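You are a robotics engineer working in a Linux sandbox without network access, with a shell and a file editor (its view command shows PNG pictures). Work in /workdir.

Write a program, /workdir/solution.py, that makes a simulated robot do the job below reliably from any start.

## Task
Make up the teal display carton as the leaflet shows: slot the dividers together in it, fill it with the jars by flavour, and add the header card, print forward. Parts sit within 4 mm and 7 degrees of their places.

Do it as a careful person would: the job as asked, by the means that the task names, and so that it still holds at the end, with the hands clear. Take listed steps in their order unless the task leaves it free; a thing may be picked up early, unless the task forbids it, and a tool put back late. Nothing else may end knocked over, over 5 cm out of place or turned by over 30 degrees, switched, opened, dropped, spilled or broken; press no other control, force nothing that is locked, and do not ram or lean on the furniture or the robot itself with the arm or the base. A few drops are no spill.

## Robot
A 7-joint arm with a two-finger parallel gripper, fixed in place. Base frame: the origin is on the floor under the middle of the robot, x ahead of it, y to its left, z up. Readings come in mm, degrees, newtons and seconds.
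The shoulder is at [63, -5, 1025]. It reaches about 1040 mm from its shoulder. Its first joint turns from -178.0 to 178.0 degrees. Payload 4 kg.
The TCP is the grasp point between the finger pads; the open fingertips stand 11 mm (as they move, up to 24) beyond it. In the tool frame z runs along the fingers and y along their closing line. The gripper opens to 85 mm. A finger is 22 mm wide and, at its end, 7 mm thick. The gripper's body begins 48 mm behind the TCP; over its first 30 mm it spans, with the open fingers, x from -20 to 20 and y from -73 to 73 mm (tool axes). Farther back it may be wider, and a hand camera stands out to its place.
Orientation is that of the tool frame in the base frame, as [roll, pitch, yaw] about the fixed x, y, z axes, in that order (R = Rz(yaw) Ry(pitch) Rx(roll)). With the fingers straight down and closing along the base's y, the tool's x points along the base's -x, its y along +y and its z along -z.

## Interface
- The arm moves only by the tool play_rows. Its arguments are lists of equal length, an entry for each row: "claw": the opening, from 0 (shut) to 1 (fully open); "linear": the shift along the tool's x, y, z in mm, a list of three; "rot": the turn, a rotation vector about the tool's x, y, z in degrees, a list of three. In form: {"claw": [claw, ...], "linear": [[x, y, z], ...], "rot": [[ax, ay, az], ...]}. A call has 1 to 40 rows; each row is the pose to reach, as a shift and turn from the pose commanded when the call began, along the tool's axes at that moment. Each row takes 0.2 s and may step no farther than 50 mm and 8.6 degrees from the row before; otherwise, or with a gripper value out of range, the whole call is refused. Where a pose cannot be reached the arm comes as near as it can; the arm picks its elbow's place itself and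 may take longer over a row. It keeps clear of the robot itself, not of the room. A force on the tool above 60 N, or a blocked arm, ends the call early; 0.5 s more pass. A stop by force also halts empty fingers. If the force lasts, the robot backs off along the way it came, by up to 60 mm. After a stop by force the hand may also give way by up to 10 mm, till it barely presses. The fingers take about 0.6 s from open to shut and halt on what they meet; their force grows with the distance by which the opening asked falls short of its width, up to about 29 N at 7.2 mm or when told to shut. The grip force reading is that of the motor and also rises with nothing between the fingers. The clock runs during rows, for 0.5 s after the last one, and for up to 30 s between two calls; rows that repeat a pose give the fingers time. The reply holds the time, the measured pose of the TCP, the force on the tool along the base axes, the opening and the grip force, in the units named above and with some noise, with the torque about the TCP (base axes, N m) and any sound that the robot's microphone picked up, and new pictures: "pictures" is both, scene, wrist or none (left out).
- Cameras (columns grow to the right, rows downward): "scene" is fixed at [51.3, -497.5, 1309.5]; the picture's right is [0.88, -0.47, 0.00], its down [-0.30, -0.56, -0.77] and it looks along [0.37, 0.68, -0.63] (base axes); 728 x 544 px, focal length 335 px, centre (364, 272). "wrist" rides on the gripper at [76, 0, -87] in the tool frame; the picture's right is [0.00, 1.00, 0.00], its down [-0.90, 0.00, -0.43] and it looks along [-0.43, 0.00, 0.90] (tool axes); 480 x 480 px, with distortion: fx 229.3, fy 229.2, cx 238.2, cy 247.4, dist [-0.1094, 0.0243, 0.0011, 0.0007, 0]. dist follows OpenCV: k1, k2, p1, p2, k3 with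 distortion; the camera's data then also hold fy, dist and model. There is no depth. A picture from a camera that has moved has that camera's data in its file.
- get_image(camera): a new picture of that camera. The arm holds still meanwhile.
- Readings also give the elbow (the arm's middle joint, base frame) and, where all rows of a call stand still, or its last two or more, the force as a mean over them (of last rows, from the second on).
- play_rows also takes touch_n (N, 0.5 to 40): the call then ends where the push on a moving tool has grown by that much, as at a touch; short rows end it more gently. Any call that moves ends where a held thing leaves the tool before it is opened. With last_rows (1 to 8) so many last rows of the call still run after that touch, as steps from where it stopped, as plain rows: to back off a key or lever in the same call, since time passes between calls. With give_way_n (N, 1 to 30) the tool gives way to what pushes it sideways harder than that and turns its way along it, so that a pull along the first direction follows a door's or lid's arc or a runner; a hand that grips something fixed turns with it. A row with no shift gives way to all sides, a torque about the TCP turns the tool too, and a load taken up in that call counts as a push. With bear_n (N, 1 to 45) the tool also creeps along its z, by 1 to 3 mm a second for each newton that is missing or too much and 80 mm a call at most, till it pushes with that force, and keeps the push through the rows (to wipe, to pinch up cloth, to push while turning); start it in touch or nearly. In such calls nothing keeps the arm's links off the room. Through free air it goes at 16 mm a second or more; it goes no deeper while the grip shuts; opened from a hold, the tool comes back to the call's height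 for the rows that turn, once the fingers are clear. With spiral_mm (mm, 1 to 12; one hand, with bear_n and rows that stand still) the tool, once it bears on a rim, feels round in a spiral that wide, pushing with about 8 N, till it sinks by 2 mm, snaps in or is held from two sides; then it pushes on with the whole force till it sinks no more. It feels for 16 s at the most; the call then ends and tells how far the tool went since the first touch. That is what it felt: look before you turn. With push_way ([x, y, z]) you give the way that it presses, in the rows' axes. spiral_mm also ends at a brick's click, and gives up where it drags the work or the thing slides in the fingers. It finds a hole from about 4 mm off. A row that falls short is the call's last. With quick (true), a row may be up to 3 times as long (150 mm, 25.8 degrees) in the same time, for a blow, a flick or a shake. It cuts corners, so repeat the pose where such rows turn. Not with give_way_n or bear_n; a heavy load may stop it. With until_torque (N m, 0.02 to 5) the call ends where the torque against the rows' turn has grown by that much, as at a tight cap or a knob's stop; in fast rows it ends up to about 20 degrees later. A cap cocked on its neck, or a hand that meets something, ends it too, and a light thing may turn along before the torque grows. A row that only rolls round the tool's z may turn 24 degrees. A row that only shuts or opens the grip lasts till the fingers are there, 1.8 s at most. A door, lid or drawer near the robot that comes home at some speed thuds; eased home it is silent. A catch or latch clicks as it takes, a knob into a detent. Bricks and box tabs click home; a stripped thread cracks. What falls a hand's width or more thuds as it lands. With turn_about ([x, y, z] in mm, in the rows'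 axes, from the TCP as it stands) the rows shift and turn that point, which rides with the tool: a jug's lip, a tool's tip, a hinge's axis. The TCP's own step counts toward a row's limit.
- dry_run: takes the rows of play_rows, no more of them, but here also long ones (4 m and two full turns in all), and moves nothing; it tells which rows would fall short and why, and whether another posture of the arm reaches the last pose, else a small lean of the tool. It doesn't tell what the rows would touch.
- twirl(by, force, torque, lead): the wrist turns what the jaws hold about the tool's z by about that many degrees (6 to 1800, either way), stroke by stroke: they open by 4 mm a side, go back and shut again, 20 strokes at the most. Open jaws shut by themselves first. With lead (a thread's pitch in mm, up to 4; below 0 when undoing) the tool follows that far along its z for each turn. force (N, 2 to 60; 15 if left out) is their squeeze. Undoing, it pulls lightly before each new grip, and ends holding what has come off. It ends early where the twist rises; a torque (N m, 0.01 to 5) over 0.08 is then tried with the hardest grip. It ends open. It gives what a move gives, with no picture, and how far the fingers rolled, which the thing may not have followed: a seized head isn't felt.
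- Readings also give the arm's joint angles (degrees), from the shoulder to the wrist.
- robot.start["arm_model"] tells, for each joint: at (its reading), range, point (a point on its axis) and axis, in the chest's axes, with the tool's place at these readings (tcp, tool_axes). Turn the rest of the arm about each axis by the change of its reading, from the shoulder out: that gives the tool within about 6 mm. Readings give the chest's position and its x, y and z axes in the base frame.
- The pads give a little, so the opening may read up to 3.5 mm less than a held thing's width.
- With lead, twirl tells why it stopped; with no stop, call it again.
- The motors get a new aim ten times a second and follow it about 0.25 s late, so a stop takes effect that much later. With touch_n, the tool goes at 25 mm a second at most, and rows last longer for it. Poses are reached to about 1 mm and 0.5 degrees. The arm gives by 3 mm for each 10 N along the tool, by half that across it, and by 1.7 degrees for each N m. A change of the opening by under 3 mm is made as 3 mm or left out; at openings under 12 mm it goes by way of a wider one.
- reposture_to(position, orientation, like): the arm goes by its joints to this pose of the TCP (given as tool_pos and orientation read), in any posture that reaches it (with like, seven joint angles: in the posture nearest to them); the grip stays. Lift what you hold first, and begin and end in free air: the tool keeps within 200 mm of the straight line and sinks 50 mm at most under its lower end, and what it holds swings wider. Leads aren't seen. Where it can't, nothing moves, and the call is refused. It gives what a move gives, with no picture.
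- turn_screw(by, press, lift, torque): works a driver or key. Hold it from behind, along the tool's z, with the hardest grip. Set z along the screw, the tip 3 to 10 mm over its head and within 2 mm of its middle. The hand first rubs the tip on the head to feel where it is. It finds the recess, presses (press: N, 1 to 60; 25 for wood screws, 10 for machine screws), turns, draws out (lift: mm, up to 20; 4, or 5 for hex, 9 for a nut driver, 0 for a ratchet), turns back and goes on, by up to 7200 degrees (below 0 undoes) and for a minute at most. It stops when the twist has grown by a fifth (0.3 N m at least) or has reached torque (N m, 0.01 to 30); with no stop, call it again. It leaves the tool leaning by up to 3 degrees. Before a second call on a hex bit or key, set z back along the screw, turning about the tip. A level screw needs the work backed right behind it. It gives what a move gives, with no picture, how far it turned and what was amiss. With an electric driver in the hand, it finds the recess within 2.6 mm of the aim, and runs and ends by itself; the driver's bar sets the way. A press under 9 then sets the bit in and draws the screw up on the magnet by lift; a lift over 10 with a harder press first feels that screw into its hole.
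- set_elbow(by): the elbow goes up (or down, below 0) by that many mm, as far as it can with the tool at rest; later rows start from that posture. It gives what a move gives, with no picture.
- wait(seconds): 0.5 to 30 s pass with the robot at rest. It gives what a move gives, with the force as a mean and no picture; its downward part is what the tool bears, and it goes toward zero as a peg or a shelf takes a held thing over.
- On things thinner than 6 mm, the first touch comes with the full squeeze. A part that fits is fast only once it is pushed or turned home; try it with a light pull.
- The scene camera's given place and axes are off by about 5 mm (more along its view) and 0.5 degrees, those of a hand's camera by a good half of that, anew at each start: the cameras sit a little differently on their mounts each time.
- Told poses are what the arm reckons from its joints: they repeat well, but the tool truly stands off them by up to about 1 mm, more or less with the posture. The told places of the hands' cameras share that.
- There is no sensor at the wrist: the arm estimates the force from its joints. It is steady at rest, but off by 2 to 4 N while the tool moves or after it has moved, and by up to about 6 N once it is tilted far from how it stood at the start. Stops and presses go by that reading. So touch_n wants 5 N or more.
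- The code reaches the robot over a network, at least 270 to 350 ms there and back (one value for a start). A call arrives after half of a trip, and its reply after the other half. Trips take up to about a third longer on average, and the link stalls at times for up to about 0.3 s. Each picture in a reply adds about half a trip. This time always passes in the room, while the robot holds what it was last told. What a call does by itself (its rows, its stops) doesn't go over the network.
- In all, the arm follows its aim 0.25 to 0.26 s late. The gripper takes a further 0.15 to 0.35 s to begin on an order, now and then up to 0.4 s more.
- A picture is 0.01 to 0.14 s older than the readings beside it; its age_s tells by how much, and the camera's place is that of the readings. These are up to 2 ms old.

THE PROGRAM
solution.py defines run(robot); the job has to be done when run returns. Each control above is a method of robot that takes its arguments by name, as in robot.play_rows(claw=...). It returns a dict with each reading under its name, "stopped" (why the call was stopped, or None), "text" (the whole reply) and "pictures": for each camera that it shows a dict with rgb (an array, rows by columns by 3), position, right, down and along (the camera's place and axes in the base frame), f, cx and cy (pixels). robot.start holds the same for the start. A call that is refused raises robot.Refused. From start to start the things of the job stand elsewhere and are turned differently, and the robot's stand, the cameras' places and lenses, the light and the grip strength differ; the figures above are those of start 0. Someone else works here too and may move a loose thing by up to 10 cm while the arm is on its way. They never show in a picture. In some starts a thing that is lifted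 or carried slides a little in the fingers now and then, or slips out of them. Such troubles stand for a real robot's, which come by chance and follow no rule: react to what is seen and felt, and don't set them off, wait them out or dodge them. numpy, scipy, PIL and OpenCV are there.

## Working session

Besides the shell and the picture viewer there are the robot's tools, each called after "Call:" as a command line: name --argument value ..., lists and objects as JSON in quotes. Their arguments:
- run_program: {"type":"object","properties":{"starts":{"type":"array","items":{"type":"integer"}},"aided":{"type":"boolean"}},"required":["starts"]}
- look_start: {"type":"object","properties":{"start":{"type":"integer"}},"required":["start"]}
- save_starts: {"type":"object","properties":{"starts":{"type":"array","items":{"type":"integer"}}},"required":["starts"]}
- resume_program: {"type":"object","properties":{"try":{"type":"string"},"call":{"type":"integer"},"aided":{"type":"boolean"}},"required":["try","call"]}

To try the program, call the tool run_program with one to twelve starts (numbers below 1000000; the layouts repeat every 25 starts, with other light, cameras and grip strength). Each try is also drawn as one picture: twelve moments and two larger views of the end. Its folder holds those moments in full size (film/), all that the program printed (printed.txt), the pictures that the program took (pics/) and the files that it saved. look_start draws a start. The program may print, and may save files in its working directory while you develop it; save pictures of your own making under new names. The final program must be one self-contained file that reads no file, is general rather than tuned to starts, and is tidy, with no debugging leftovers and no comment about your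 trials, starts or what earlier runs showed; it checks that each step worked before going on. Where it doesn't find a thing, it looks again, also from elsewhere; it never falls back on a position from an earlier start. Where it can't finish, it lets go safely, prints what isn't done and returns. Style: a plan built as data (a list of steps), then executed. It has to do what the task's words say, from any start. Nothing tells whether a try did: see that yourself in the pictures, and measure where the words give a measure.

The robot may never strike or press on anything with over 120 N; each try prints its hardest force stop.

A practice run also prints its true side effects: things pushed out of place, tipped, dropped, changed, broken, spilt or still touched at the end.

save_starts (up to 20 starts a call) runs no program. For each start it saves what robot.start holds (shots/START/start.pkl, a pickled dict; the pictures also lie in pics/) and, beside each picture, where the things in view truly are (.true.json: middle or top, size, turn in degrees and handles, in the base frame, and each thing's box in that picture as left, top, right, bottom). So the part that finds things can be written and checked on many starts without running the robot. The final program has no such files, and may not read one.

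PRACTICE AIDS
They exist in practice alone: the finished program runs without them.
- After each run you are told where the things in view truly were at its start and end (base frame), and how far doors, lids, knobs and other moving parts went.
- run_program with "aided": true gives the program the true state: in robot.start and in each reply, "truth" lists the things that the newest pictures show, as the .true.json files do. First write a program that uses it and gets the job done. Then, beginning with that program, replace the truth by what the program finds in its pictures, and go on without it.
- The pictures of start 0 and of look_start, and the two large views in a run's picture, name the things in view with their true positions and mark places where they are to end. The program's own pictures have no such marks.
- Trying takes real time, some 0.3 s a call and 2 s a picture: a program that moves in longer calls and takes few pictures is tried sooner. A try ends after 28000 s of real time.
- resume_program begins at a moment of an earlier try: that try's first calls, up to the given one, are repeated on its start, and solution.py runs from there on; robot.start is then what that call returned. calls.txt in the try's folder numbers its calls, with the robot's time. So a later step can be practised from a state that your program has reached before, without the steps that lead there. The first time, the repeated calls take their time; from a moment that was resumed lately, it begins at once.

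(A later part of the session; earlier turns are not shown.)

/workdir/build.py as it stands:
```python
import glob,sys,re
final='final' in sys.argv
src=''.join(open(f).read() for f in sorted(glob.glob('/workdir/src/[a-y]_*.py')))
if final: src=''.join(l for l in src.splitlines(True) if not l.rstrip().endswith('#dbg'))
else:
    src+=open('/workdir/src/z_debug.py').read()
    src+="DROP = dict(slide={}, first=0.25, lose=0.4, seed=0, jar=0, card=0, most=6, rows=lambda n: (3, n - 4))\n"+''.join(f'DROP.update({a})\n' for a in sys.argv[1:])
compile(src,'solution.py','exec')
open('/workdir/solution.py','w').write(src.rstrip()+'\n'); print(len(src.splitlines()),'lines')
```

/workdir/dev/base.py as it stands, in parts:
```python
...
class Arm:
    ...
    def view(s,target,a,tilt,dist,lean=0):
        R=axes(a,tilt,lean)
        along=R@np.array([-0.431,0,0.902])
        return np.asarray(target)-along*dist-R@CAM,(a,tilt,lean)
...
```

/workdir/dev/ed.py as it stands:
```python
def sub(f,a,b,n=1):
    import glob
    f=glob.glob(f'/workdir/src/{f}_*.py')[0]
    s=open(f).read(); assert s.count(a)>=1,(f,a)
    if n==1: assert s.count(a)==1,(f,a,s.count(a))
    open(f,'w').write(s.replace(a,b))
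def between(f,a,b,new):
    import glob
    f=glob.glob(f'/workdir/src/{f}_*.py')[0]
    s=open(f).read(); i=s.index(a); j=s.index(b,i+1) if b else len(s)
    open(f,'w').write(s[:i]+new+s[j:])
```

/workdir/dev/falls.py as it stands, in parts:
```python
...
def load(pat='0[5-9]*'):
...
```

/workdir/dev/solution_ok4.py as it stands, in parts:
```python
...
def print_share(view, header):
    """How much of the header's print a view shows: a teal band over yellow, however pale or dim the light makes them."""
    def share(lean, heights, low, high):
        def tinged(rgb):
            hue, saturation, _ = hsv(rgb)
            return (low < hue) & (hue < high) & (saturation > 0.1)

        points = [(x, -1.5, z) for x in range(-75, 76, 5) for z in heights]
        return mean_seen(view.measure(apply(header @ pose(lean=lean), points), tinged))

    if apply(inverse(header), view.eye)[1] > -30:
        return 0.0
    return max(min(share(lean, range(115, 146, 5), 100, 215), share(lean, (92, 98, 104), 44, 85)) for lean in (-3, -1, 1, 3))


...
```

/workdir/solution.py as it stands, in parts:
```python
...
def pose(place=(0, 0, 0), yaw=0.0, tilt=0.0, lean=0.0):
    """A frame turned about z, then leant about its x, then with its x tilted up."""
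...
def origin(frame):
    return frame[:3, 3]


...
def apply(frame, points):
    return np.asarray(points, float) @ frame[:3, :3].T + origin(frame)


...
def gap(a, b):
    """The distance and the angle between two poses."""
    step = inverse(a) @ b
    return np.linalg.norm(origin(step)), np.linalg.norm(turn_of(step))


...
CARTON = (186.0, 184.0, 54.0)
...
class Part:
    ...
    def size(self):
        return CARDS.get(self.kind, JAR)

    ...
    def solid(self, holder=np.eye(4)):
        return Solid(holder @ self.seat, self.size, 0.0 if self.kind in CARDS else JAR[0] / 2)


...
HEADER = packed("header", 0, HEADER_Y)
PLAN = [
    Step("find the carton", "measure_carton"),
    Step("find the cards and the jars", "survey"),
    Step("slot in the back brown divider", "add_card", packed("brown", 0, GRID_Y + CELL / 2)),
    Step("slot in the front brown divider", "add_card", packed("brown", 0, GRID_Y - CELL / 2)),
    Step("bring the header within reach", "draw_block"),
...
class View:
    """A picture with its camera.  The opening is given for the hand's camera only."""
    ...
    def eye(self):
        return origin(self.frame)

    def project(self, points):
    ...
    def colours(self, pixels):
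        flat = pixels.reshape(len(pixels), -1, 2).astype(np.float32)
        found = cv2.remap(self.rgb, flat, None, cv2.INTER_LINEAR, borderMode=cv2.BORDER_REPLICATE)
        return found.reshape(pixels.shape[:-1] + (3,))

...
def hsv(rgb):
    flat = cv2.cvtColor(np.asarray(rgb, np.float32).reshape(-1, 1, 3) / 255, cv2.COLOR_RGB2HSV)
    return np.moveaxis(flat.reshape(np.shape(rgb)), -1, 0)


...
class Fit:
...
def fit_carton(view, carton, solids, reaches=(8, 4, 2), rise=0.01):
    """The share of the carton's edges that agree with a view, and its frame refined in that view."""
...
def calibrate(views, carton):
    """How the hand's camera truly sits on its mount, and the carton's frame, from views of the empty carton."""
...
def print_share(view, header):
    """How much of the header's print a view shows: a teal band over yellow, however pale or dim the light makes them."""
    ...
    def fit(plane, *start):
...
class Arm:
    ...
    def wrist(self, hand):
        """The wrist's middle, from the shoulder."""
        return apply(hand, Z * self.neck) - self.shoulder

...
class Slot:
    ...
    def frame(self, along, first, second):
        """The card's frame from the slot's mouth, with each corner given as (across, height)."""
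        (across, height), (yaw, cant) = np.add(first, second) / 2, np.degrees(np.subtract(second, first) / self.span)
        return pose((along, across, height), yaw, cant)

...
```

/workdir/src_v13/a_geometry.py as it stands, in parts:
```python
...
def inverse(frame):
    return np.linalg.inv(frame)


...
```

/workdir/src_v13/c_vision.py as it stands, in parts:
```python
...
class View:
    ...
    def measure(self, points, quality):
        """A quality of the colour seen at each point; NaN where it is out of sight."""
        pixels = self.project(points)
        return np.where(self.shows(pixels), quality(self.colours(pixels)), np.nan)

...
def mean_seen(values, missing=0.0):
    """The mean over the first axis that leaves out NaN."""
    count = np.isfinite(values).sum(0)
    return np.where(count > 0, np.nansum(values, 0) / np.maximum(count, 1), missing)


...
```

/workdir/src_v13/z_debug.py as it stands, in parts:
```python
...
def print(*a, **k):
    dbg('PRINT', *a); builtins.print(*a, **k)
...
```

```bash
cd /workdir && cat > dev/hd.py <<'E'
import sys,json,glob
sys.path.insert(0,'/workdir')
from solution import *
from PIL import Image
def V(f,op=0.0,c=np.eye(4)):
    p=json.load(open(f[:-4]+'.json')); p['rgb']=np.array(Image.open(f).convert('RGB')); return View(p,op,c)
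def go(run,c0,c1,last):
    fs=sorted(glob.glob(f'/workdir/runs/{run}/pics/*wrist.png'))
    vs=[V(f) for f in fs[2:8]]
    corr,carton,ag=calibrate(vs,pose((c0[0],c0[1],740),c0[2])); corr,carton,ag=calibrate(vs,carton)
    z=origin(carton)[2]; C=pose((c1[0],c1[1],z),c1[2])
    parts=[s.part for s in PLAN if s.part]
    for f in fs[-last:]:
        v=V(f,0.0,corr); fit=fit_carton(v,C,[p.solid(C) for p in parts if p.size[2]>CARTON[2]])
        print(run,f[-13:-10],'carton %.2f'%fit.share,np.round(gap(fit.frame,C),1),'print %.2f %.2f'%(print_share(v,C@HEADER.seat),print_share(v,fit.frame@HEADER.seat)))
    return corr,C,fs
if __name__=='__main__':
    corr,C,fs=go('072_start824',(560,-170,-48),(553,-164,-47),11)
    v=V(fs[-9],0.0,corr)
    for z in (92,98,104,115,120,125,130,135,140,145):
        h,s,val=hsv(v.colours(v.project(apply(C@HEADER.seat@pose(lean=-1),[(x,-1.5,z) for x in range(-70,71,20)]))))
        print(z,h.round(),s.round(1))
E
python3 dev/hd.py
```

```text
072_start824 231 carton 0.97 [1.4 0.2] print 0.00 0.00
072_start824 232 carton 0.86 [0.7 0.2] print 0.21 0.20
072_start824 233 carton 0.80 [0.9 0.3] print 0.17 0.19
072_start824 234 carton 0.88 [0.9 0.4] print 0.12 0.13
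072_start824 237 carton 0.73 [2.  0.2] print 0.13 0.13
072_start824 238 carton 0.69 [1.9 0.1] print 0.03 0.02
072_start824 239 carton 0.75 [1.  0.2] print 0.17 0.19
072_start824 241 carton 0.81 [1.5 0.1] print 0.14 0.14
072_start824 242 carton 0.85 [0.9 0.3] print 0.00 0.00
072_start824 243 carton 0.84 [1.  0.3] print 0.18 0.20
072_start824 244 carton 0.82 [0.8 0.3] print 0.18 0.19
92 [49. 45. 52. 53. 57. 61. 68. 63.] [0.9 0.9 0.9 0.9 0.9 0.9 0.8 0.9]
98 [51. 50. 54. 55. 58. 63. 64. 62.] [0.9 0.9 1.  0.9 0.9 1.  0.9 0.9]
104 [51. 51. 54. 55. 58. 61. 62. 63.] [0.9 0.9 0.8 0.9 0.8 0.8 0.9 0.9]
115 [ 61.  63. 108.  63.  83. 125.  86.  85.] [0.3 0.3 0.5 0.4 0.5 0.5 0.4 0.3]
120 [ 55.  66. 133.  49.  67. 149.  80.  97.] [0.3 0.3 0.5 0.4 0.3 0.7 0.3 0.3]
125 [ 53.  65. 115.  49.  64. 151.  80.  94.] [0.3 0.3 0.4 0.4 0.4 0.7 0.3 0.2]
130 [ 55.  65.  91.  49.  58. 152.  76. 108.] [0.3 0.3 0.4 0.4 0.4 0.7 0.3 0.3]
135 [ 81.  57.  76.  54.  65. 149.  91.  91.] [0.2 0.3 0.3 0.3 0.3 0.6 0.3 0.2]
140 [107.  72.  78.  76.  82. 108.  87.  83.] [0.1 0.1 0.1 0.1 0.1 0.1 0.1 0.1]
145 [61. 51. 59. 59. 56. 53. 56. 51.] [0.1 0.1 0.1 0.1 0.1 0.1 0.1 0.1]
```

```bash
cd /workdir && cat > dev/hd2.py <<'E'
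from hd import *
import re
S={801:(620,-198,-144,618,-198,-146),802:(565,-240,-131,563,-236,-132),803:(673,-199,-93,670,-196,-100),804:(613,-155,137,607,-157,136),805:(623,327,-44,619,325,-46),806:(607,-184,56,598,-184,55),807:(716,-69,179,715,-67,-179),808:(446,536,-33,443,535,-33),809:(614,-152,-138,609,-147,-138),810:(604,-209,142,597,-207,142),811:(609,-184,-138,605,-180,-137),812:(607,-102,-47,596,-97,-48),
813:(673,-154,-135,672,-150,-135),814:(618,-184,-47,609,-181,-47),815:(563,-170,-124,556,-166,-125),816:(617,-200,-135,614,-195,-136),817:(596,-23,-124,593,-27,-124),818:(634,-240,-147,632,-235,-148),819:(622,-269,-136,618,-263,-138),820:(623,-149,-150,613,-146,-151),821:(585,-176,-138,579,-181,-138),822:(585,-110,-138,578,-103,-138),823:(626,-73,-132,618,-67,-132),824:(560,-170,-48,553,-164,-47)}
def ps(view,header,H,lo,side=-1):
    def share(lean, heights, low, high):
        def tinged(rgb):
            hue, saturation, _ = hsv(rgb)
            return (low < hue) & (hue < high) & (saturation > 0.1)
        points = [(x, -1.5, z) for x in range(-75, 76, 5) for z in heights]
        return mean_seen(view.measure(apply(header @ pose(lean=lean), points), tinged))
    if apply(inverse(header), view.eye)[1]*side < 30: return 0.0
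    return max(min(share(lean, H, lo, 215), share(lean, (92, 98, 104), 44, 85)) for lean in (-3, -1, 1, 3))
opts=((range(115,146,5),100),(range(112,139,3),100),(range(112,139,3),88))
for s,c in S.items():
    fs=sorted(glob.glob(f'/workdir/runs/07[12]_start{s}/pics/*wrist.png'))
    vs=[V(f) for f in fs[2:8]]
    corr,carton,ag=calibrate(vs,pose((c[0],c[1],740),c[2])); C=pose((c[3],c[4],origin(carton)[2]),c[5])@HEADER.seat
    v=V(fs[-1],0.,corr); others=[V(f,70.,corr) for f in fs[3:8]+fs[-40:-22:2]]
    print(s,*['%.2f/%.2f'%(ps(v,C,*o),max(ps(w,C,*o) for w in others)) for o in opts])
E
cd dev && python3 hd2.py
```

```text
801 0.64/0.05 0.64/0.05 0.64/0.05
802 0.72/0.02 0.68/0.02 0.69/0.02
803 0.61/0.10 0.63/0.10 0.63/0.10
804 0.69/0.00 0.68/0.00 0.68/0.01
805 0.82/0.03 0.77/0.07 0.77/0.08
806 0.71/0.10 0.78/0.03 0.87/0.04
807 0.65/0.08 0.75/0.09 0.75/0.09
808 0.68/0.05 0.73/0.04 0.73/0.04
809 0.80/0.04 0.68/0.01 0.68/0.01
810 0.74/0.05 0.86/0.10 0.86/0.14
811 0.70/0.00 0.74/0.03 0.75/0.05
812 0.29/0.01 0.38/0.01 0.50/0.01
813 0.68/0.11 0.75/0.11 0.75/0.11
814 0.28/0.14 0.30/0.14 0.37/0.14
815 0.58/0.02 0.59/0.02 0.59/0.02
816 0.47/0.06 0.52/0.06 0.56/0.06
817 0.64/0.11 0.74/0.11 0.74/0.11
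818 0.55/0.03 0.69/0.03 0.69/0.03
819 0.77/0.05 0.76/0.05 0.76/0.05
820 0.81/0.04 0.70/0.04 0.70/0.04
821 0.61/0.14 0.66/0.10 0.66/0.10
822 0.64/0.10 0.62/0.10 0.71/0.10
823 0.83/0.29 0.77/0.25 0.77/0.25
824 0.17/0.08 0.20/0.08 0.30/0.08
```

```bash
cd /workdir/dev && python3 - <<'E'
from ed import *
sub('c','share(lean, range(115, 146, 5), 100, 215)','share(lean, range(112, 139, 3), 88, 215)')
E
cd .. && python3 build.py final && diff solution.py dev/solution_ok4.py | cut -c1-110; cp solution.py dev/solution_ok5.py; grep -n -i -E "trial|\bstarts?\b.*#|#.*\bstarts?\b|earlier run|layout|TODO" solution.py; python3 - <<'E'
import ast,re
s=open('/workdir/solution.py').read(); t=ast.parse(s)
names=[n.name for n in ast.walk(t) if isinstance(n,(ast.FunctionDef,ast.ClassDef))]+[x.id for n in t.body if isinstance(n,ast.Assign) for tg in n.targets for x in ast.walk(tg) if isinstance(x,ast.Name)]+[a.asname or a.name for n in t.body if isinstance(n,(ast.Import,ast.ImportFrom)) for a in n.names]
print('unused:',[n for n in set(names) if len(re.findall(r'\b'+n+r'\b',s))<2])
E
```

```text
2288 lines
643c643
<     return max(min(share(lean, range(112, 139, 3), 88, 215), share(lean, (92, 98, 104), 44, 85)) for lean in
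---
>     return max(min(share(lean, range(115, 146, 5), 100, 215), share(lean, (92, 98, 104), 44, 85)) for lean i
475:        def misses(trial):
476:            found = np.concatenate([trace.misses(frame) for trace, frame in zip(traces, place(trial))])
478:            return np.concatenate([np.sign(found) * soft * np.sqrt(np.log1p((found / soft) ** 2)), trial / spread])
648:    def score(trial):
650:            points = apply(block @ trial, [(x, y, z) for x in range(-70, 71, 5)])
779:        def misses(trial):
780:            return np.concatenate([((rim(trial) - seen) * normals).sum(1)[good], trial / (10, 10, 0.3)])
unused: []
```

Call:
run_program --starts '[825,828,830,832,834,835,837,839,842,844,846,849]'

```text
start 825: the program ran to its end; ended at 835 s after 191 calls; force stops 0; side effects: none; picture: runs/073_start825/film.png
truly, at the start (base frame, mm): display carton middle [611.0, -192.0, 767.0], turned -135.0 degrees; brown divider strip middle [736.0, -29.0, 771.0], turned -136.0 degrees; white divider strip middle [793.0, -88.0, 771.0], turned -136.0 degrees; brown divider strip middle [765.0, -58.0, 771.0], turned -136.0 degrees; white divider strip middle [821.0, -118.0, 771.0], turned -136.0 degrees; header card middle [848.0, -146.0, 821.0], turned -136.0 degrees; orange trial jar middle [736.0, 63.0, 782.0], turned -147.0 degrees; orange trial jar middle [502.0, -54.0, 782.0], turned -55.0 degrees; orange trial jar middle [488.0, -331.0, 782.0], turned -27.0 degrees; lemon trial jar middle [567.0, -6.0, 782.0], turned -37.0 degrees; lemon trial jar middle [448.0, -249.0, 782.0], turned -74.0 degrees; lemon trial jar middle [577.0, -376.0, 782.0], turned -14.0 degrees; guava trial jar middle [649.0, 27.0, 782.0], turned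 -29.0 degrees; guava trial jar middle [454.0, -118.0, 782.0], turned 138.0 degrees; guava trial jar middle [331.0, -239.0, 782.0], turned -50.0 degrees
truly, at the end (base frame, mm): display carton middle [610.0, -190.0, 767.0], turned -134.0 degrees; brown divider strip middle [627.0, -207.0, 769.0], turned -134.0 degrees; white divider strip middle [627.0, -167.0, 769.0], turned 136.0 degrees; brown divider strip middle [587.0, -167.0, 769.0], turned -134.0 degrees; white divider strip middle [587.0, -207.0, 769.0], turned 136.0 degrees; header card middle [670.0, -250.0, 819.0], turned -134.0 degrees; orange trial jar middle [647.0, -146.0, 786.0], turned -171.0 degrees; orange trial jar middle [606.0, -108.0, 786.0], turned -9.0 degrees; orange trial jar middle [687.0, -187.0, 786.0], turned -1.0 degrees; lemon trial jar middle [607.0, -188.0, 786.0], turned -7.0 degrees; lemon trial jar middle [566.0, -148.0, 786.0], turned 7.0 degrees; lemon trial jar middle [647.0, -228.0, 786.0], turned 34.0 degrees; guava trial jar middle [608.0, -268.0, 786.0], turned -21.0 degrees; guava trial jar middle [568.0, -228.0, 786.0], turned -141.0 degrees; guava trial jar middle [526.0, -188.0, 786.0], turned -79.0 degrees; drink mix display leaflet middle [823.0, -412.0, 873.0], turned -140.0 degrees
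The display is made up.

start 828: the program ran to its end; ended at 996 s after 225 calls; force stops 0; side effects: none; picture: runs/073_start828/film.png
truly, at the start (base frame, mm): display carton middle [673.0, -199.0, 767.0], turned -93.0 degrees; brown divider strip middle [583.0, 28.0, 771.0], turned -89.0 degrees; white divider strip middle [665.0, 29.0, 771.0], turned -89.0 degrees; brown divider strip middle [624.0, 28.0, 771.0], turned -89.0 degrees; white divider strip middle [706.0, 29.0, 771.0], turned -89.0 degrees; header card middle [745.0, 29.0, 821.0], turned -89.0 degrees; orange trial jar middle [637.0, 195.0, 782.0], turned 75.0 degrees; orange trial jar middle [507.0, -191.0, 782.0], turned -83.0 degrees; orange trial jar middle [670.0, -366.0, 782.0], turned 82.0 degrees; lemon trial jar middle [516.0, -113.0, 782.0], turned 24.0 degrees; lemon trial jar middle [583.0, -348.0, 782.0], turned -112.0 degrees; lemon trial jar middle [812.0, -363.0, 782.0], turned 58.0 degrees; guava trial jar middle [501.0, -12.0, 782.0], turned 5.0 degrees; guava trial jar middle [498.0, -282.0, 782.0], turned 74.0 degrees; guava trial jar middle [506.0, -365.0, 782.0], turned 79.0 degrees; slotted block middle [668.0, 29.0, 751.0], turned -89.0 degrees
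truly, at the end (base frame, mm): display carton middle [672.0, -196.0, 767.0], turned -97.0 degrees; brown divider strip middle [697.0, -198.0, 769.0], turned 83.0 degrees; white divider strip middle [672.0, -166.0, 769.0], turned 174.0 degrees; brown divider strip middle [640.0, -192.0, 769.0], turned 83.0 degrees; white divider strip middle [665.0, -224.0, 769.0], turned 173.0 degrees; header card middle [758.0, -207.0, 819.0], turned -97.0 degrees; orange trial jar middle [676.0, -139.0, 786.0], turned 40.0 degrees; orange trial jar middle [618.0, -132.0, 786.0], turned -37.0 degrees; orange trial jar middle [733.0, -145.0, 786.0], turned 98.0 degrees; lemon trial jar middle [671.0, -196.0, 786.0], turned 35.0 degrees; lemon trial jar middle [726.0, -202.0, 786.0], turned -141.0 degrees; lemon trial jar middle [612.0, -189.0, 786.0], turned 126.0 degrees; guava trial jar middle [606.0, -245.0, 786.0], turned -7.0 degrees; guava trial jar middle [662.0, -253.0, 786.0], turned 122.0 degrees; guava trial jar middle [720.0, -259.0, 786.0], turned 60.0 degrees; slotted block middle [673.0, 25.0, 751.0], turned -90.0 degrees
Could not slot in the front brown divider: the brown card did not go in
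The display is made up.

start 830: the program ran to its end; ended at 1178 s after 267 calls; force stops 0; side effects: none; picture: runs/073_start830/film.png
truly, at the start (base frame, mm): display carton middle [623.0, 327.0, 767.0], turned -44.0 degrees; brown divider strip middle [413.0, 461.0, 771.0], turned -39.0 degrees; white divider strip middle [465.0, 524.0, 771.0], turned -39.0 degrees; brown divider strip middle [439.0, 492.0, 771.0], turned -39.0 degrees; white divider strip middle [491.0, 556.0, 771.0], turned -39.0 degrees; header card middle [516.0, 586.0, 821.0], turned -39.0 degrees; orange trial jar middle [329.0, 604.0, 782.0], turned -29.0 degrees; orange trial jar middle [491.0, 220.0, 782.0], turned 22.0 degrees; orange trial jar middle [774.0, 232.0, 782.0], turned -145.0 degrees; lemon trial jar middle [425.0, 284.0, 782.0], turned 51.0 degrees; lemon trial jar middle [652.0, 159.0, 782.0], turned 45.0 degrees; lemon trial jar middle [840.0, 285.0, 782.0], turned 47.0 degrees; guava trial jar middle [344.0, 338.0, 782.0], turned 149.0 degrees; guava trial jar middle [562.0, 180.0, 782.0], turned 33.0 degrees; guava trial jar middle [626.0, 71.0, 782.0], turned -140.0 degrees
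truly, at the end (base frame, mm): display carton middle [616.0, 324.0, 767.0], turned -45.0 degrees; brown divider strip middle [634.0, 341.0, 769.0], turned 135.0 degrees; white divider strip middle [593.0, 342.0, 769.0], turned -135.0 degrees; brown divider strip middle [593.0, 300.0, 769.0], turned 135.0 degrees; white divider strip middle [633.0, 300.0, 769.0], turned -135.0 degrees; header card middle [678.0, 384.0, 819.0], turned -45.0 degrees; orange trial jar middle [615.0, 402.0, 786.0], turned -55.0 degrees; orange trial jar middle [575.0, 363.0, 786.0], turned -13.0 degrees; orange trial jar middle [533.0, 320.0, 786.0], turned -127.0 degrees; lemon trial jar middle [615.0, 323.0, 786.0], turned 157.0 degrees; lemon trial jar middle [654.0, 361.0, 786.0], turned -3.0 degrees; lemon trial jar middle [573.0, 280.0, 786.0], turned 117.0 degrees; guava trial jar middle [612.0, 238.0, 786.0], turned 130.0 degrees; guava trial jar middle [654.0, 280.0, 786.0], turned 123.0 degrees; guava trial jar middle [693.0, 321.0, 786.0], turned -180.0 degrees; slotted block middle [440.0, 501.0, 751.0], turned -59.0 degrees
Could not slot in the front brown divider: the brown card has slipped out of the fingers
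Could not put the guava jar in the back row: the guava jar has slipped out of the fingers
Could not put the orange jar in the front row: the orange jar has slipped out of the fingers
The display is made up.

start 832: the program ran to its end; ended at 865 s after 193 calls; force stops 0; side effects: none; picture: runs/073_start832/film.png
truly, at the start (base frame, mm): display carton middle [716.0, -69.0, 767.0], turned 179.0 degrees; brown divider strip middle [619.0, 152.0, 771.0], turned -91.0 degrees; white divider strip middle [701.0, 151.0, 771.0], turned -91.0 degrees; brown divider strip middle [660.0, 152.0, 771.0], turned -91.0 degrees; white divider strip middle [742.0, 151.0, 771.0], turned -91.0 degrees; header card middle [781.0, 150.0, 821.0], turned -91.0 degrees; orange trial jar middle [592.0, 331.0, 782.0], turned 126.0 degrees; orange trial jar middle [505.0, -43.0, 782.0], turned 93.0 degrees; orange trial jar middle [630.0, -210.0, 782.0], turned 15.0 degrees; lemon trial jar middle [507.0, 45.0, 782.0], turned -23.0 degrees; lemon trial jar middle [527.0, -241.0, 782.0], turned 102.0 degrees; lemon trial jar middle [760.0, -222.0, 782.0], turned 10.0 degrees; guava trial jar middle [549.0, 161.0, 782.0], turned 13.0 degrees; guava trial jar middle [452.0, -116.0, 782.0], turned 105.0 degrees; guava trial jar middle [443.0, -208.0, 782.0], turned 176.0 degrees
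truly, at the end (base frame, mm): display carton middle [712.0, -69.0, 767.0], turned -180.0 degrees; brown divider strip middle [713.0, -93.0, 769.0], turned -180.0 degrees; white divider strip middle [741.0, -65.0, 769.0], turned 90.0 degrees; brown divider strip middle [713.0, -36.0, 769.0], turned -180.0 degrees; white divider strip middle [684.0, -64.0, 769.0], turned 90.0 degrees; header card middle [713.0, -156.0, 819.0], turned -180.0 degrees; orange trial jar middle [768.0, -121.0, 786.0], turned 88.0 degrees; orange trial jar middle [770.0, -8.0, 786.0], turned 101.0 degrees; orange trial jar middle [770.0, -64.0, 786.0], turned -7.0 degrees; lemon trial jar middle [713.0, -7.0, 786.0], turned -128.0 degrees; lemon trial jar middle [713.0, -123.0, 786.0], turned 145.0 degrees; lemon trial jar middle [712.0, -65.0, 786.0], turned -15.0 degrees; guava trial jar middle [655.0, -122.0, 786.0], turned 16.0 degrees; guava trial jar middle [656.0, -9.0, 786.0], turned 141.0 degrees; guava trial jar middle [655.0, -65.0, 786.0], turned 101.0 degrees; slotted block middle [691.0, 149.0, 751.0], turned -104.0 degrees
The display is made up.

start 834: the program ran to its end; ended at 976 s after 218 calls; force stops 0; side effects: none; picture: runs/073_start834/film.png
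truly, at the start (base frame, mm): display carton middle [614.0, -152.0, 767.0], turned -138.0 degrees; brown divider strip middle [692.0, 67.0, 771.0], turned -119.0 degrees; white divider strip middle [764.0, 28.0, 771.0], turned -119.0 degrees; brown divider strip middle [728.0, 47.0, 771.0], turned -119.0 degrees; white divider strip middle [800.0, 8.0, 771.0], turned -119.0 degrees; header card middle [834.0, -11.0, 821.0], turned -119.0 degrees; orange trial jar middle [692.0, 183.0, 782.0], turned -4.0 degrees; orange trial jar middle [454.0, -30.0, 782.0], turned 35.0 degrees; orange trial jar middle [493.0, -309.0, 782.0], turned 42.0 degrees; lemon trial jar middle [551.0, -5.0, 782.0], turned -29.0 degrees; lemon trial jar middle [391.0, -238.0, 782.0], turned 145.0 degrees; lemon trial jar middle [661.0, -325.0, 782.0], turned -137.0 degrees; guava trial jar middle [586.0, 70.0, 782.0], turned -36.0 degrees; guava trial jar middle [370.0, -123.0, 782.0], turned 20.0 degrees; guava trial jar middle [314.0, -196.0, 782.0], turned 155.0 degrees
truly, at the end (base frame, mm): display carton middle [615.0, -155.0, 767.0], turned -138.0 degrees; brown divider strip middle [632.0, -174.0, 769.0], turned -138.0 degrees; white divider strip middle [633.0, -134.0, 769.0], turned 133.0 degrees; brown divider strip middle [593.0, -132.0, 769.0], turned -138.0 degrees; white divider strip middle [592.0, -172.0, 769.0], turned 133.0 degrees; header card middle [672.0, -219.0, 819.0], turned -138.0 degrees; orange trial jar middle [693.0, -157.0, 786.0], turned -41.0 degrees; orange trial jar middle [615.0, -73.0, 786.0], turned 95.0 degrees; orange trial jar middle [654.0, -116.0, 786.0], turned 82.0 degrees; lemon trial jar middle [612.0, -154.0, 786.0], turned 9.0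 degrees; lemon trial jar middle [573.0, -112.0, 786.0], turned -118.0 degrees; lemon trial jar middle [651.0, -195.0, 786.0], turned -101.0 degrees; guava trial jar middle [608.0, -234.0, 786.0], turned -21.0 degrees; guava trial jar middle [571.0, -193.0, 786.0], turned -42.0 degrees; guava trial jar middle [532.0, -150.0, 786.0], turned 102.0 degrees; drink mix display leaflet middle [863.0, -335.0, 873.0], turned -135.0 degrees
Could not slot in the front brown divider: the brown card did not go in
The display is made up.

start 835: the program ran to its end; ended at 929 s after 221 calls; force stops 0; side effects: none; picture: runs/073_start835/film.png
truly, at the start (base frame, mm): display carton middle [604.0, -209.0, 767.0], turned 142.0 degrees; brown divider strip middle [764.0, 81.0, 771.0], turned -160.0 degrees; white divider strip middle [791.0, 3.0, 771.0], turned -160.0 degrees; brown divider strip middle [777.0, 42.0, 771.0], turned -160.0 degrees; white divider strip middle [805.0, -35.0, 771.0], turned -160.0 degrees; header card middle [818.0, -72.0, 821.0], turned -160.0 degrees; orange trial jar middle [619.0, 161.0, 782.0], turned -122.0 degrees; orange trial jar middle [483.0, -50.0, 782.0], turned 53.0 degrees; orange trial jar middle [475.0, -348.0, 782.0], turned 113.0 degrees; lemon trial jar middle [517.0, 14.0, 782.0], turned -42.0 degrees; lemon trial jar middle [403.0, -242.0, 782.0], turned 179.0 degrees; lemon trial jar middle [579.0, -393.0, 782.0], turned 137.0 degrees; guava trial jar middle [575.0, 84.0, 782.0], turned -36.0 degrees; guava trial jar middle [409.0, -114.0, 782.0], turned -52.0 degrees; guava trial jar middle [323.0, -130.0, 782.0], turned 139.0 degrees; slotted block middle [792.0, 1.0, 751.0], turned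 -160.0 degrees
truly, at the end (base frame, mm): display carton middle [600.0, -207.0, 767.0], turned 142.0 degrees; brown divider strip middle [585.0, -226.0, 769.0], turned 142.0 degrees; white divider strip middle [625.0, -221.0, 769.0], turned -129.0 degrees; brown divider strip middle [620.0, -182.0, 769.0], turned 142.0 degrees; white divider strip middle [580.0, -186.0, 769.0], turned -129.0 degrees; header card middle [546.0, -274.0, 819.0], turned 141.0 degrees; orange trial jar middle [646.0, -239.0, 786.0], turned -119.0 degrees; orange trial jar middle [682.0, -196.0, 786.0], turned 17.0 degrees; orange trial jar middle [612.0, -284.0, 786.0], turned 130.0 degrees; lemon trial jar middle [603.0, -204.0, 786.0], turned -180.0 degrees; lemon trial jar middle [637.0, -160.0, 786.0], turned -164.0 degrees; lemon trial jar middle [567.0, -248.0, 786.0], turned 146.0 degrees; guava trial jar middle [522.0, -212.0, 786.0], turned -120.0 degrees; guava trial jar middle [558.0, -169.0, 786.0], turned -46.0 degrees; guava trial jar middle [593.0, -123.0, 786.0], turned 175.0 degrees; drink mix display leaflet middle [875.0, -309.0, 873.0], turned -130.0 degrees
Could not put the lemon jar in the back row: the lemon jar has slipped out of the fingers
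Could not put the orange jar in the middle row: the orange jar is not where it was
Could not put the lemon jar in the front row: the lemon jar has slipped out of the fingers
The display is made up.

start 837: the program ran to its end; ended at 881 s after 198 calls; force stops 0; side effects: none; picture: runs/073_start837/film.png
truly, at the start (base frame, mm): display carton middle [607.0, -102.0, 767.0], turned -47.0 degrees; brown divider strip middle [715.0, 89.0, 771.0], turned -109.0 degrees; white divider strip middle [793.0, 63.0, 771.0], turned -109.0 degrees; brown divider strip middle [754.0, 76.0, 771.0], turned -109.0 degrees; white divider strip middle [832.0, 49.0, 771.0], turned -109.0 degrees; header card middle [869.0, 37.0, 821.0], turned -109.0 degrees; orange trial jar middle [695.0, 257.0, 782.0], turned 149.0 degrees; orange trial jar middle [498.0, 6.0, 782.0], turned -50.0 degrees; orange trial jar middle [507.0, -217.0, 782.0], turned 179.0 degrees; lemon trial jar middle [549.0, 65.0, 782.0], turned -52.0 degrees; lemon trial jar middle [416.0, -163.0, 782.0], turned -60.0 degrees; lemon trial jar middle [565.0, -387.0, 782.0], turned 155.0 degrees; guava trial jar middle [592.0, 133.0, 782.0], turned -62.0 degrees; guava trial jar middle [438.0, -58.0, 782.0], turned -83.0 degrees; guava trial jar middle [355.0, -108.0, 782.0], turned 76.0 degrees
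truly, at the end (base frame, mm): display carton middle [593.0, -95.0, 767.0], turned -48.0 degrees; brown divider strip middle [611.0, -78.0, 769.0], turned 132.0 degrees; white divider strip middle [572.0, -76.0, 769.0], turned -139.0 degrees; brown divider strip middle [569.0, -116.0, 769.0], turned 132.0 degrees; white divider strip middle [610.0, -118.0, 769.0], turned -138.0 degrees; header card middle [658.0, -39.0, 819.0], turned -49.0 degrees; orange trial jar middle [596.0, -18.0, 786.0], turned 126.0 degrees; orange trial jar middle [510.0, -93.0, 786.0], turned 35.0 degrees; orange trial jar middle [553.0, -55.0, 786.0], turned -94.0 degrees; lemon trial jar middle [592.0, -98.0, 786.0], turned -26.0 degrees; lemon trial jar middle [548.0, -135.0, 786.0], turned 27.0 degrees; lemon trial jar middle [634.0, -60.0, 786.0], turned -176.0 degrees; guava trial jar middle [671.0, -102.0, 786.0], turned -83.0 degrees; guava trial jar middle [629.0, -140.0, 786.0], turned -6.0 degrees; guava trial jar middle [586.0, -178.0, 786.0], turned -178.0 degrees; drink mix display leaflet middle [849.0, -254.0, 873.0], turned -137.0 degrees
The display is made up.

start 839: the program ran to its end; ended at 851 s after 194 calls; force stops 0; side effects: none; picture: runs/073_start839/film.png
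truly, at the start (base frame, mm): display carton middle [618.0, -184.0, 767.0], turned -47.0 degrees; brown divider strip middle [749.0, 38.0, 771.0], turned -150.0 degrees; white divider strip middle [790.0, -33.0, 771.0], turned -150.0 degrees; brown divider strip middle [769.0, 3.0, 771.0], turned -150.0 degrees; white divider strip middle [811.0, -68.0, 771.0], turned -150.0 degrees; header card middle [830.0, -102.0, 821.0], turned -150.0 degrees; orange trial jar middle [682.0, 114.0, 782.0], turned 126.0 degrees; orange trial jar middle [469.0, -30.0, 782.0], turned -37.0 degrees; orange trial jar middle [520.0, -303.0, 782.0], turned -48.0 degrees; lemon trial jar middle [556.0, 3.0, 782.0], turned -46.0 degrees; lemon trial jar middle [387.0, -223.0, 782.0], turned -10.0 degrees; lemon trial jar middle [471.0, -354.0, 782.0], turned 127.0 degrees; guava trial jar middle [625.0, 44.0, 782.0], turned -56.0 degrees; guava trial jar middle [458.0, -121.0, 782.0], turned -45.0 degrees; guava trial jar middle [371.0, -130.0, 782.0], turned 135.0 degrees; slotted block middle [792.0, -35.0, 751.0], turned -150.0 degrees
truly, at the end (base frame, mm): display carton middle [611.0, -181.0, 767.0], turned -47.0 degrees; brown divider strip middle [629.0, -164.0, 769.0], turned 133.0 degrees; white divider strip middle [589.0, -163.0, 769.0], turned -137.0 degrees; brown divider strip middle [587.0, -203.0, 769.0], turned 133.0 degrees; white divider strip middle [627.0, -204.0, 769.0], turned -137.0 degrees; header card middle [674.0, -123.0, 819.0], turned -48.0 degrees; orange trial jar middle [611.0, -103.0, 786.0], turned 106.0 degrees; orange trial jar middle [527.0, -181.0, 786.0], turned -85.0 degrees; orange trial jar middle [569.0, -142.0, 786.0], turned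 -13.0 degrees; lemon trial jar middle [608.0, -184.0, 786.0], turned -88.0 degrees; lemon trial jar middle [566.0, -223.0, 786.0], turned 57.0 degrees; lemon trial jar middle [650.0, -146.0, 786.0], turned 110.0 degrees; guava trial jar middle [690.0, -187.0, 786.0], turned -74.0 degrees; guava trial jar middle [646.0, -226.0, 786.0], turned 33.0 degrees; guava trial jar middle [605.0, -266.0, 786.0], turned 72.0 degrees; drink mix display leaflet middle [796.0, -426.0, 873.0], turned -138.0 degrees
Could not put the lemon jar in the front row: the lemon jar is not where it was
The display is made up.

start 842: the program ran to its end; ended at 864 s after 194 calls; force stops 0; side effects: none; picture: runs/073_start842/film.png
truly, at the start (base frame, mm): display carton middle [596.0, -23.0, 767.0], turned -124.0 degrees; brown divider strip middle [712.0, 197.0, 771.0], turned -144.0 degrees; white divider strip middle [760.0, 130.0, 771.0], turned -144.0 degrees; brown divider strip middle [736.0, 164.0, 771.0], turned -144.0 degrees; white divider strip middle [784.0, 97.0, 771.0], turned -144.0 degrees; header card middle [807.0, 65.0, 821.0], turned -144.0 degrees; orange trial jar middle [701.0, 339.0, 782.0], turned 130.0 degrees; orange trial jar middle [488.0, 97.0, 782.0], turned -46.0 degrees; orange trial jar middle [467.0, -132.0, 782.0], turned -44.0 degrees; lemon trial jar middle [520.0, 175.0, 782.0], turned 163.0 degrees; lemon trial jar middle [417.0, -78.0, 782.0], turned -65.0 degrees; lemon trial jar middle [488.0, -227.0, 782.0], turned -78.0 degrees; guava trial jar middle [616.0, 205.0, 782.0], turned -54.0 degrees; guava trial jar middle [430.0, 43.0, 782.0], turned -61.0 degrees; guava trial jar middle [314.0, -52.0, 782.0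], turned 153.0 degrees
truly, at the end (base frame, mm): display carton middle [589.0, -17.0, 767.0], turned -123.0 degrees; brown divider strip middle [610.0, -30.0, 769.0], turned -123.0 degrees; white divider strip middle [601.0, 9.0, 769.0], turned 147.0 degrees; brown divider strip middle [562.0, 0.0, 769.0], turned -123.0 degrees; white divider strip middle [570.0, -38.0, 769.0], turned 147.0 degrees; header card middle [661.0, -65.0, 819.0], turned -123.0 degrees; orange trial jar middle [663.0, 2.0, 786.0], turned 98.0 degrees; orange trial jar middle [617.0, 33.0, 786.0], turned -1.0 degrees; orange trial jar middle [569.0, 65.0, 786.0], turned 18.0 degrees; lemon trial jar middle [632.0, -46.0, 786.0], turned 123.0 degrees; lemon trial jar middle [537.0, 16.0, 786.0], turned -113.0 degrees; lemon trial jar middle [587.0, -14.0, 786.0], turned 4.0 degrees; guava trial jar middle [601.0, -94.0, 786.0], turned -45.0 degrees; guava trial jar middle [553.0, -62.0, 786.0], turned -139.0 degrees; guava trial jar middle [507.0, -32.0, 786.0], turned 176.0 degrees; drink mix display leaflet middle [739.0, -227.0, 873.0], turned -134.0 degrees
Could not put the guava jar in the middle row: the guava jar is not where it was
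The display is made up.

start 844: the program ran to its end; ended at 860 s after 195 calls; force stops 0; side effects: none; picture: runs/073_start844/film.png
truly, at the start (base frame, mm): display carton middle [622.0, -269.0, 767.0], turned -136.0 degrees; brown divider strip middle [714.0, -57.0, 771.0], turned -135.0 degrees; white divider strip middle [772.0, -115.0, 771.0], turned -135.0 degrees; brown divider strip middle [743.0, -86.0, 771.0], turned -135.0 degrees; white divider strip middle [801.0, -144.0, 771.0], turned -135.0 degrees; header card middle [829.0, -171.0, 821.0], turned -135.0 degrees; orange trial jar middle [727.0, 58.0, 782.0], turned -174.0 degrees; orange trial jar middle [526.0, -168.0, 782.0], turned -46.0 degrees; orange trial jar middle [482.0, -342.0, 782.0], turned -132.0 degrees; lemon trial jar middle [579.0, -76.0, 782.0], turned -15.0 degrees; lemon trial jar middle [364.0, -340.0, 782.0], turned -113.0 degrees; lemon trial jar middle [577.0, -511.0, 782.0], turned -165.0 degrees; guava trial jar middle [637.0, -3.0, 782.0], turned 58.0 degrees; guava trial jar middle [455.0, -203.0, 782.0], turned -61.0 degrees; guava trial jar middle [409.0, -276.0, 782.0], turned -49.0 degrees
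truly, at the end (base frame, mm): display carton middle [616.0, -264.0, 767.0], turned -135.0 degrees; brown divider strip middle [633.0, -282.0, 769.0], turned -135.0 degrees; white divider strip middle [633.0, -242.0, 769.0], turned 135.0 degrees; brown divider strip middle [593.0, -242.0, 769.0], turned -135.0 degrees; white divider strip middle [593.0, -282.0, 769.0], turned 135.0 degrees; header card middle [675.0, -326.0, 819.0], turned -135.0 degrees; orange trial jar middle [654.0, -222.0, 786.0], turned 153.0 degrees; orange trial jar middle [613.0, -181.0, 786.0], turned -81.0 degrees; orange trial jar middle [693.0, -262.0, 786.0], turned -115.0 degrees; lemon trial jar middle [613.0, -262.0, 786.0], turned -14.0 degrees; lemon trial jar middle [574.0, -222.0, 786.0], turned -113.0 degrees; lemon trial jar middle [653.0, -303.0, 786.0], turned -118.0 degrees; guava trial jar middle [613.0, -342.0, 786.0], turned 66.0 degrees; guava trial jar middle [533.0, -261.0, 786.0], turned 19.0 degrees; guava trial jar middle [574.0, -302.0, 786.0], turned 41.0 degrees; drink mix display leaflet middle [871.0, -403.0, 873.0], turned -151.0 degrees
Could not put the lemon jar in the middle row: the lemon jar is not where it was
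The display is made up.

start 846: the program ran to its end; ended at 1101 s after 245 calls; force stops 0; side effects: none; picture: runs/073_start846/film.png
truly, at the start (base frame, mm): display carton middle [585.0, -176.0, 767.0], turned -138.0 degrees; brown divider strip middle [703.0, 105.0, 771.0], turned -149.0 degrees; white divider strip middle [744.0, 34.0, 771.0], turned -149.0 degrees; brown divider strip middle [724.0, 69.0, 771.0], turned -149.0 degrees; white divider strip middle [765.0, -1.0, 771.0], turned -149.0 degrees; header card middle [785.0, -35.0, 821.0], turned -149.0 degrees; orange trial jar middle [633.0, 175.0, 782.0], turned -57.0 degrees; orange trial jar middle [466.0, -27.0, 782.0], turned -159.0 degrees; orange trial jar middle [442.0, -281.0, 782.0], turned 102.0 degrees; lemon trial jar middle [543.0, 23.0, 782.0], turned -41.0 degrees; lemon trial jar middle [389.0, -187.0, 782.0], turned -68.0 degrees; lemon trial jar middle [503.0, -351.0, 782.0], turned 103.0 degrees; guava trial jar middle [509.0, 110.0, 782.0], turned 159.0 degrees; guava trial jar middle [423.0, -99.0, 782.0], turned -111.0 degrees; guava trial jar middle [280.0, -183.0, 782.0], turned 54.0 degrees; drink mix display leaflet middle [814.0, -257.0, 873.0], turned -134.0 degrees
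truly, at the end (base frame, mm): display carton middle [581.0, -172.0, 767.0], turned -137.0 degrees; brown divider strip middle [598.0, -190.0, 769.0], turned -137.0 degrees; white divider strip middle [599.0, -150.0, 769.0], turned 133.0 degrees; brown divider strip middle [559.0, -149.0, 769.0], turned -137.0 degrees; white divider strip middle [558.0, -189.0, 769.0], turned 133.0 degrees; header card middle [639.0, -236.0, 819.0], turned -137.0 degrees; orange trial jar middle [659.0, -173.0, 786.0], turned -95.0 degrees; orange trial jar middle [582.0, -90.0, 786.0], turned 117.0 degrees; orange trial jar middle [619.0, -131.0, 786.0], turned 173.0 degrees; lemon trial jar middle [579.0, -170.0, 786.0], turned -4.0 degrees; lemon trial jar middle [540.0, -127.0, 786.0], turned -109.0 degrees; lemon trial jar middle [617.0, -211.0, 786.0], turned 149.0 degrees; guava trial jar middle [575.0, -249.0, 786.0], turned 104.0 degrees; guava trial jar middle [537.0, -208.0, 786.0], turned -23.0 degrees; guava trial jar middle [496.0, -168.0, 786.0], turned -88.0 degrees; drink mix display leaflet middle [814.0, -257.0, 873.0], turned -134.0 degrees
Could not slot in the back brown divider: the brown card did not go in
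Could not slot in the front brown divider: the brown card did not go in
Could not slot in the left white divider: the white card is not where it was
The display is made up.

start 849: the program ran to its end; ended at 1865 s after 352 calls; force stops 0; side effects: none; picture: runs/073_start849/film.png
truly, at the start (base frame, mm): display carton middle [560.0, -170.0, 767.0], turned -48.0 degrees; brown divider strip middle [711.0, 53.0, 771.0], turned -157.0 degrees; white divider strip middle [743.0, -22.0, 771.0], turned -157.0 degrees; brown divider strip middle [727.0, 15.0, 771.0], turned -157.0 degrees; white divider strip middle [760.0, -60.0, 771.0], turned -157.0 degrees; header card middle [775.0, -96.0, 821.0], turned -157.0 degrees; orange trial jar middle [679.0, 144.0, 782.0], turned -10.0 degrees; orange trial jar middle [442.0, -81.0, 782.0], turned -49.0 degrees; orange trial jar middle [421.0, -352.0, 782.0], turned -17.0 degrees; lemon trial jar middle [489.0, -20.0, 782.0], turned 164.0 degrees; lemon trial jar middle [408.0, -247.0, 782.0], turned 39.0 degrees; lemon trial jar middle [513.0, -418.0, 782.0], turned -54.0 degrees; guava trial jar middle [584.0, 83.0, 782.0], turned -11.0 degrees; guava trial jar middle [382.0, -139.0, 782.0], turned -56.0 degrees; guava trial jar middle [325.0, -207.0, 782.0], turned -24.0 degrees
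truly, at the end (base frame, mm): display carton middle [546.0, -182.0, 767.0], turned -47.0 degrees; brown divider strip middle [565.0, -166.0, 769.0], turned 133.0 degrees; white divider strip middle [525.0, -164.0, 769.0], turned -137.0 degrees; brown divider strip middle [523.0, -204.0, 769.0], turned 133.0 degrees; white divider strip middle [579.0, -121.0, 795.0], turned 27.0 degrees; header card middle [712.0, 54.0, 821.0], turned -157.0 degrees; orange trial jar middle [679.0, 144.0, 782.0], turned -10.0 degrees; orange trial jar middle [442.0, -81.0, 782.0], turned -49.0 degrees; orange trial jar middle [421.0, -352.0, 782.0], turned -17.0 degrees; lemon trial jar middle [489.0, -20.0, 782.0], turned 164.0 degrees; lemon trial jar middle [408.0, -247.0, 782.0], turned 39.0 degrees; lemon trial jar middle [513.0, -418.0, 782.0], turned -54.0 degrees; guava trial jar middle [552.0, 15.0, 782.0], turned -13.0 degrees; guava trial jar middle [382.0, -139.0, 782.0], turned -56.0 degrees; guava trial jar middle [325.0, -207.0, 782.0], turned -24.0 degrees; slotted block middle [745.0, -24.0, 751.0], turned -158.0 degrees
Could not slot in the right white divider: the white card has slipped out of the fingers
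Could not slot in the right white divider: the fingers met something on their way to the white card
Could not slot in the right white divider: the fingers met something on their way to the white card
Could not slot in the right white divider: the fingers met something on their way to the white card
Could not slot in the right white divider: the fingers met something on their way to the white card
Could not slot in the right white divider: the fingers met something on their way to the white card
Could not slot in the right white divider: the fingers met something on their way to the white card
Could not slot in the right white divider: the fingers met something on their way to the white card
Could not slot in the right white divider: the fingers met something on their way to the white card
Could not slot in the right white divider: the fingers met something on their way to the white card
Could not slot in the right white divider: the fingers met something on their way to the white card
Could not slot in the right white divider: the fingers met something on their way to the white card
Not done: slot in the right white divider; put the orange jar in the back row; put the lemon jar in the back row; put the guava jar in the back row; put the orange jar in the middle row; put the lemon jar in the middle row; put the guava jar in the middle row; put the orange jar in the front row; put the lemon jar in the front row; put the guava jar in the front row; check the jars; bring the header's slot within reach; add the header card, print forward; put the carton back; check the display
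```

```bash
cd /workdir; grep -n repost runs/073_start849/calls.txt | cut -d: -f2 | tr '\n' ';'; ls runs/073_start849/pics | grep png | sed -n 40,100p | cut -c1-3 | tr '\n' ' '
```

```text
3 8.9 s reposture_to;10 32.5 s reposture_to;97 443.3 s reposture_to;108 510.4 s reposture_to;113 531.3 s reposture_to;127 616.0 s reposture_to;138 663.6 s reposture_to;146 708.0 s reposture_to;151 746.4 s reposture_to;155 762.6 s reposture_to;169 840.0 s reposture_to;176 881.5 s reposture_to;182 897.6 s reposture_to;189 939.1 s reposture_to;197 994.3 s reposture_to;211 1070.9 s reposture_to;219 1114.5 s reposture_to;223 1149.5 s reposture_to;228 1172.6 s reposture_to;242 1247.3 s reposture_to;253 1296.0 s reposture_to;261 1340.3 s reposture_to;268 1393.3 s reposture_to;282 1469.1 s reposture_to;290 1512.7 s reposture_to;297 1567.0 s reposture_to;311 1640.5 s reposture_to;322 1688.9 s reposture_to;330 1733.8 s reposture_to;335 1772.0 s reposture_to;339 1788.0 s reposture_to;121 122 123 125 129 132 134 135 136 137 138 141 142 146 147 148 151 168 169 170 171 172 180 181 182 183 184 185 189 190 191 195 196 199 214 215 217 218 219 229 230 231 232 233 237 238 239 240 241 242 246 261 262 263 264 265 266 270 271 274 275 
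```

```bash
cd /workdir && python3 - <<'E'
import glob,cv2,numpy as np
f=[f'/workdir/runs/073_start849/pics/{n}_wrist.png' for n in (135,137,138,141,142,146,147,148,151)]
im=[cv2.resize(cv2.imread(x),(420,420)) for x in f]
cv2.imwrite('/workdir/dev/m.png',np.vstack([np.hstack(im[i:i+3]) for i in range(0,9,3)]))
E
sed -n 90,128p runs/073_start849/calls.txt | cut -c1-60 | tr '\n' ';'
```

```text
90 423.2 s play_rows;91 428.1 s play_rows;92 431.8 s play_rows;93 433.3 s play_rows;94 435.1 s play_rows;95 437.2 s play_rows;96 439.4 s play_rows;97 443.3 s reposture_to;98 446.0 s play_rows;99 449.3 s play_rows;100 452.5 s play_rows;101 459.6 s play_rows;102 462.8 s play_rows;103 472.2 s play_rows;104 475.2 s set_elbow;105 478.2 s play_rows;106 483.1 s play_rows;107 506.2 s play_rows;108 510.4 s reposture_to;109 514.4 s play_rows;110 518.6 s play_rows;111 524.1 s play_rows;112 526.6 s play_rows;113 531.3 s reposture_to;114 536.0 s play_rows;115 570.2 s play_rows;116 573.7 s play_rows;117 575.5 s play_rows;118 578.0 s play_rows;119 592.5 s play_rows;120 595.9 s play_rows;121 597.6 s play_rows;122 599.4 s play_rows;123 606.7 s play_rows;124 608.8 s play_rows;125 610.1 s play_rows;126 612.8 s play_rows;127 616.0 s reposture_to;128 618.9 s play_rows;
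```

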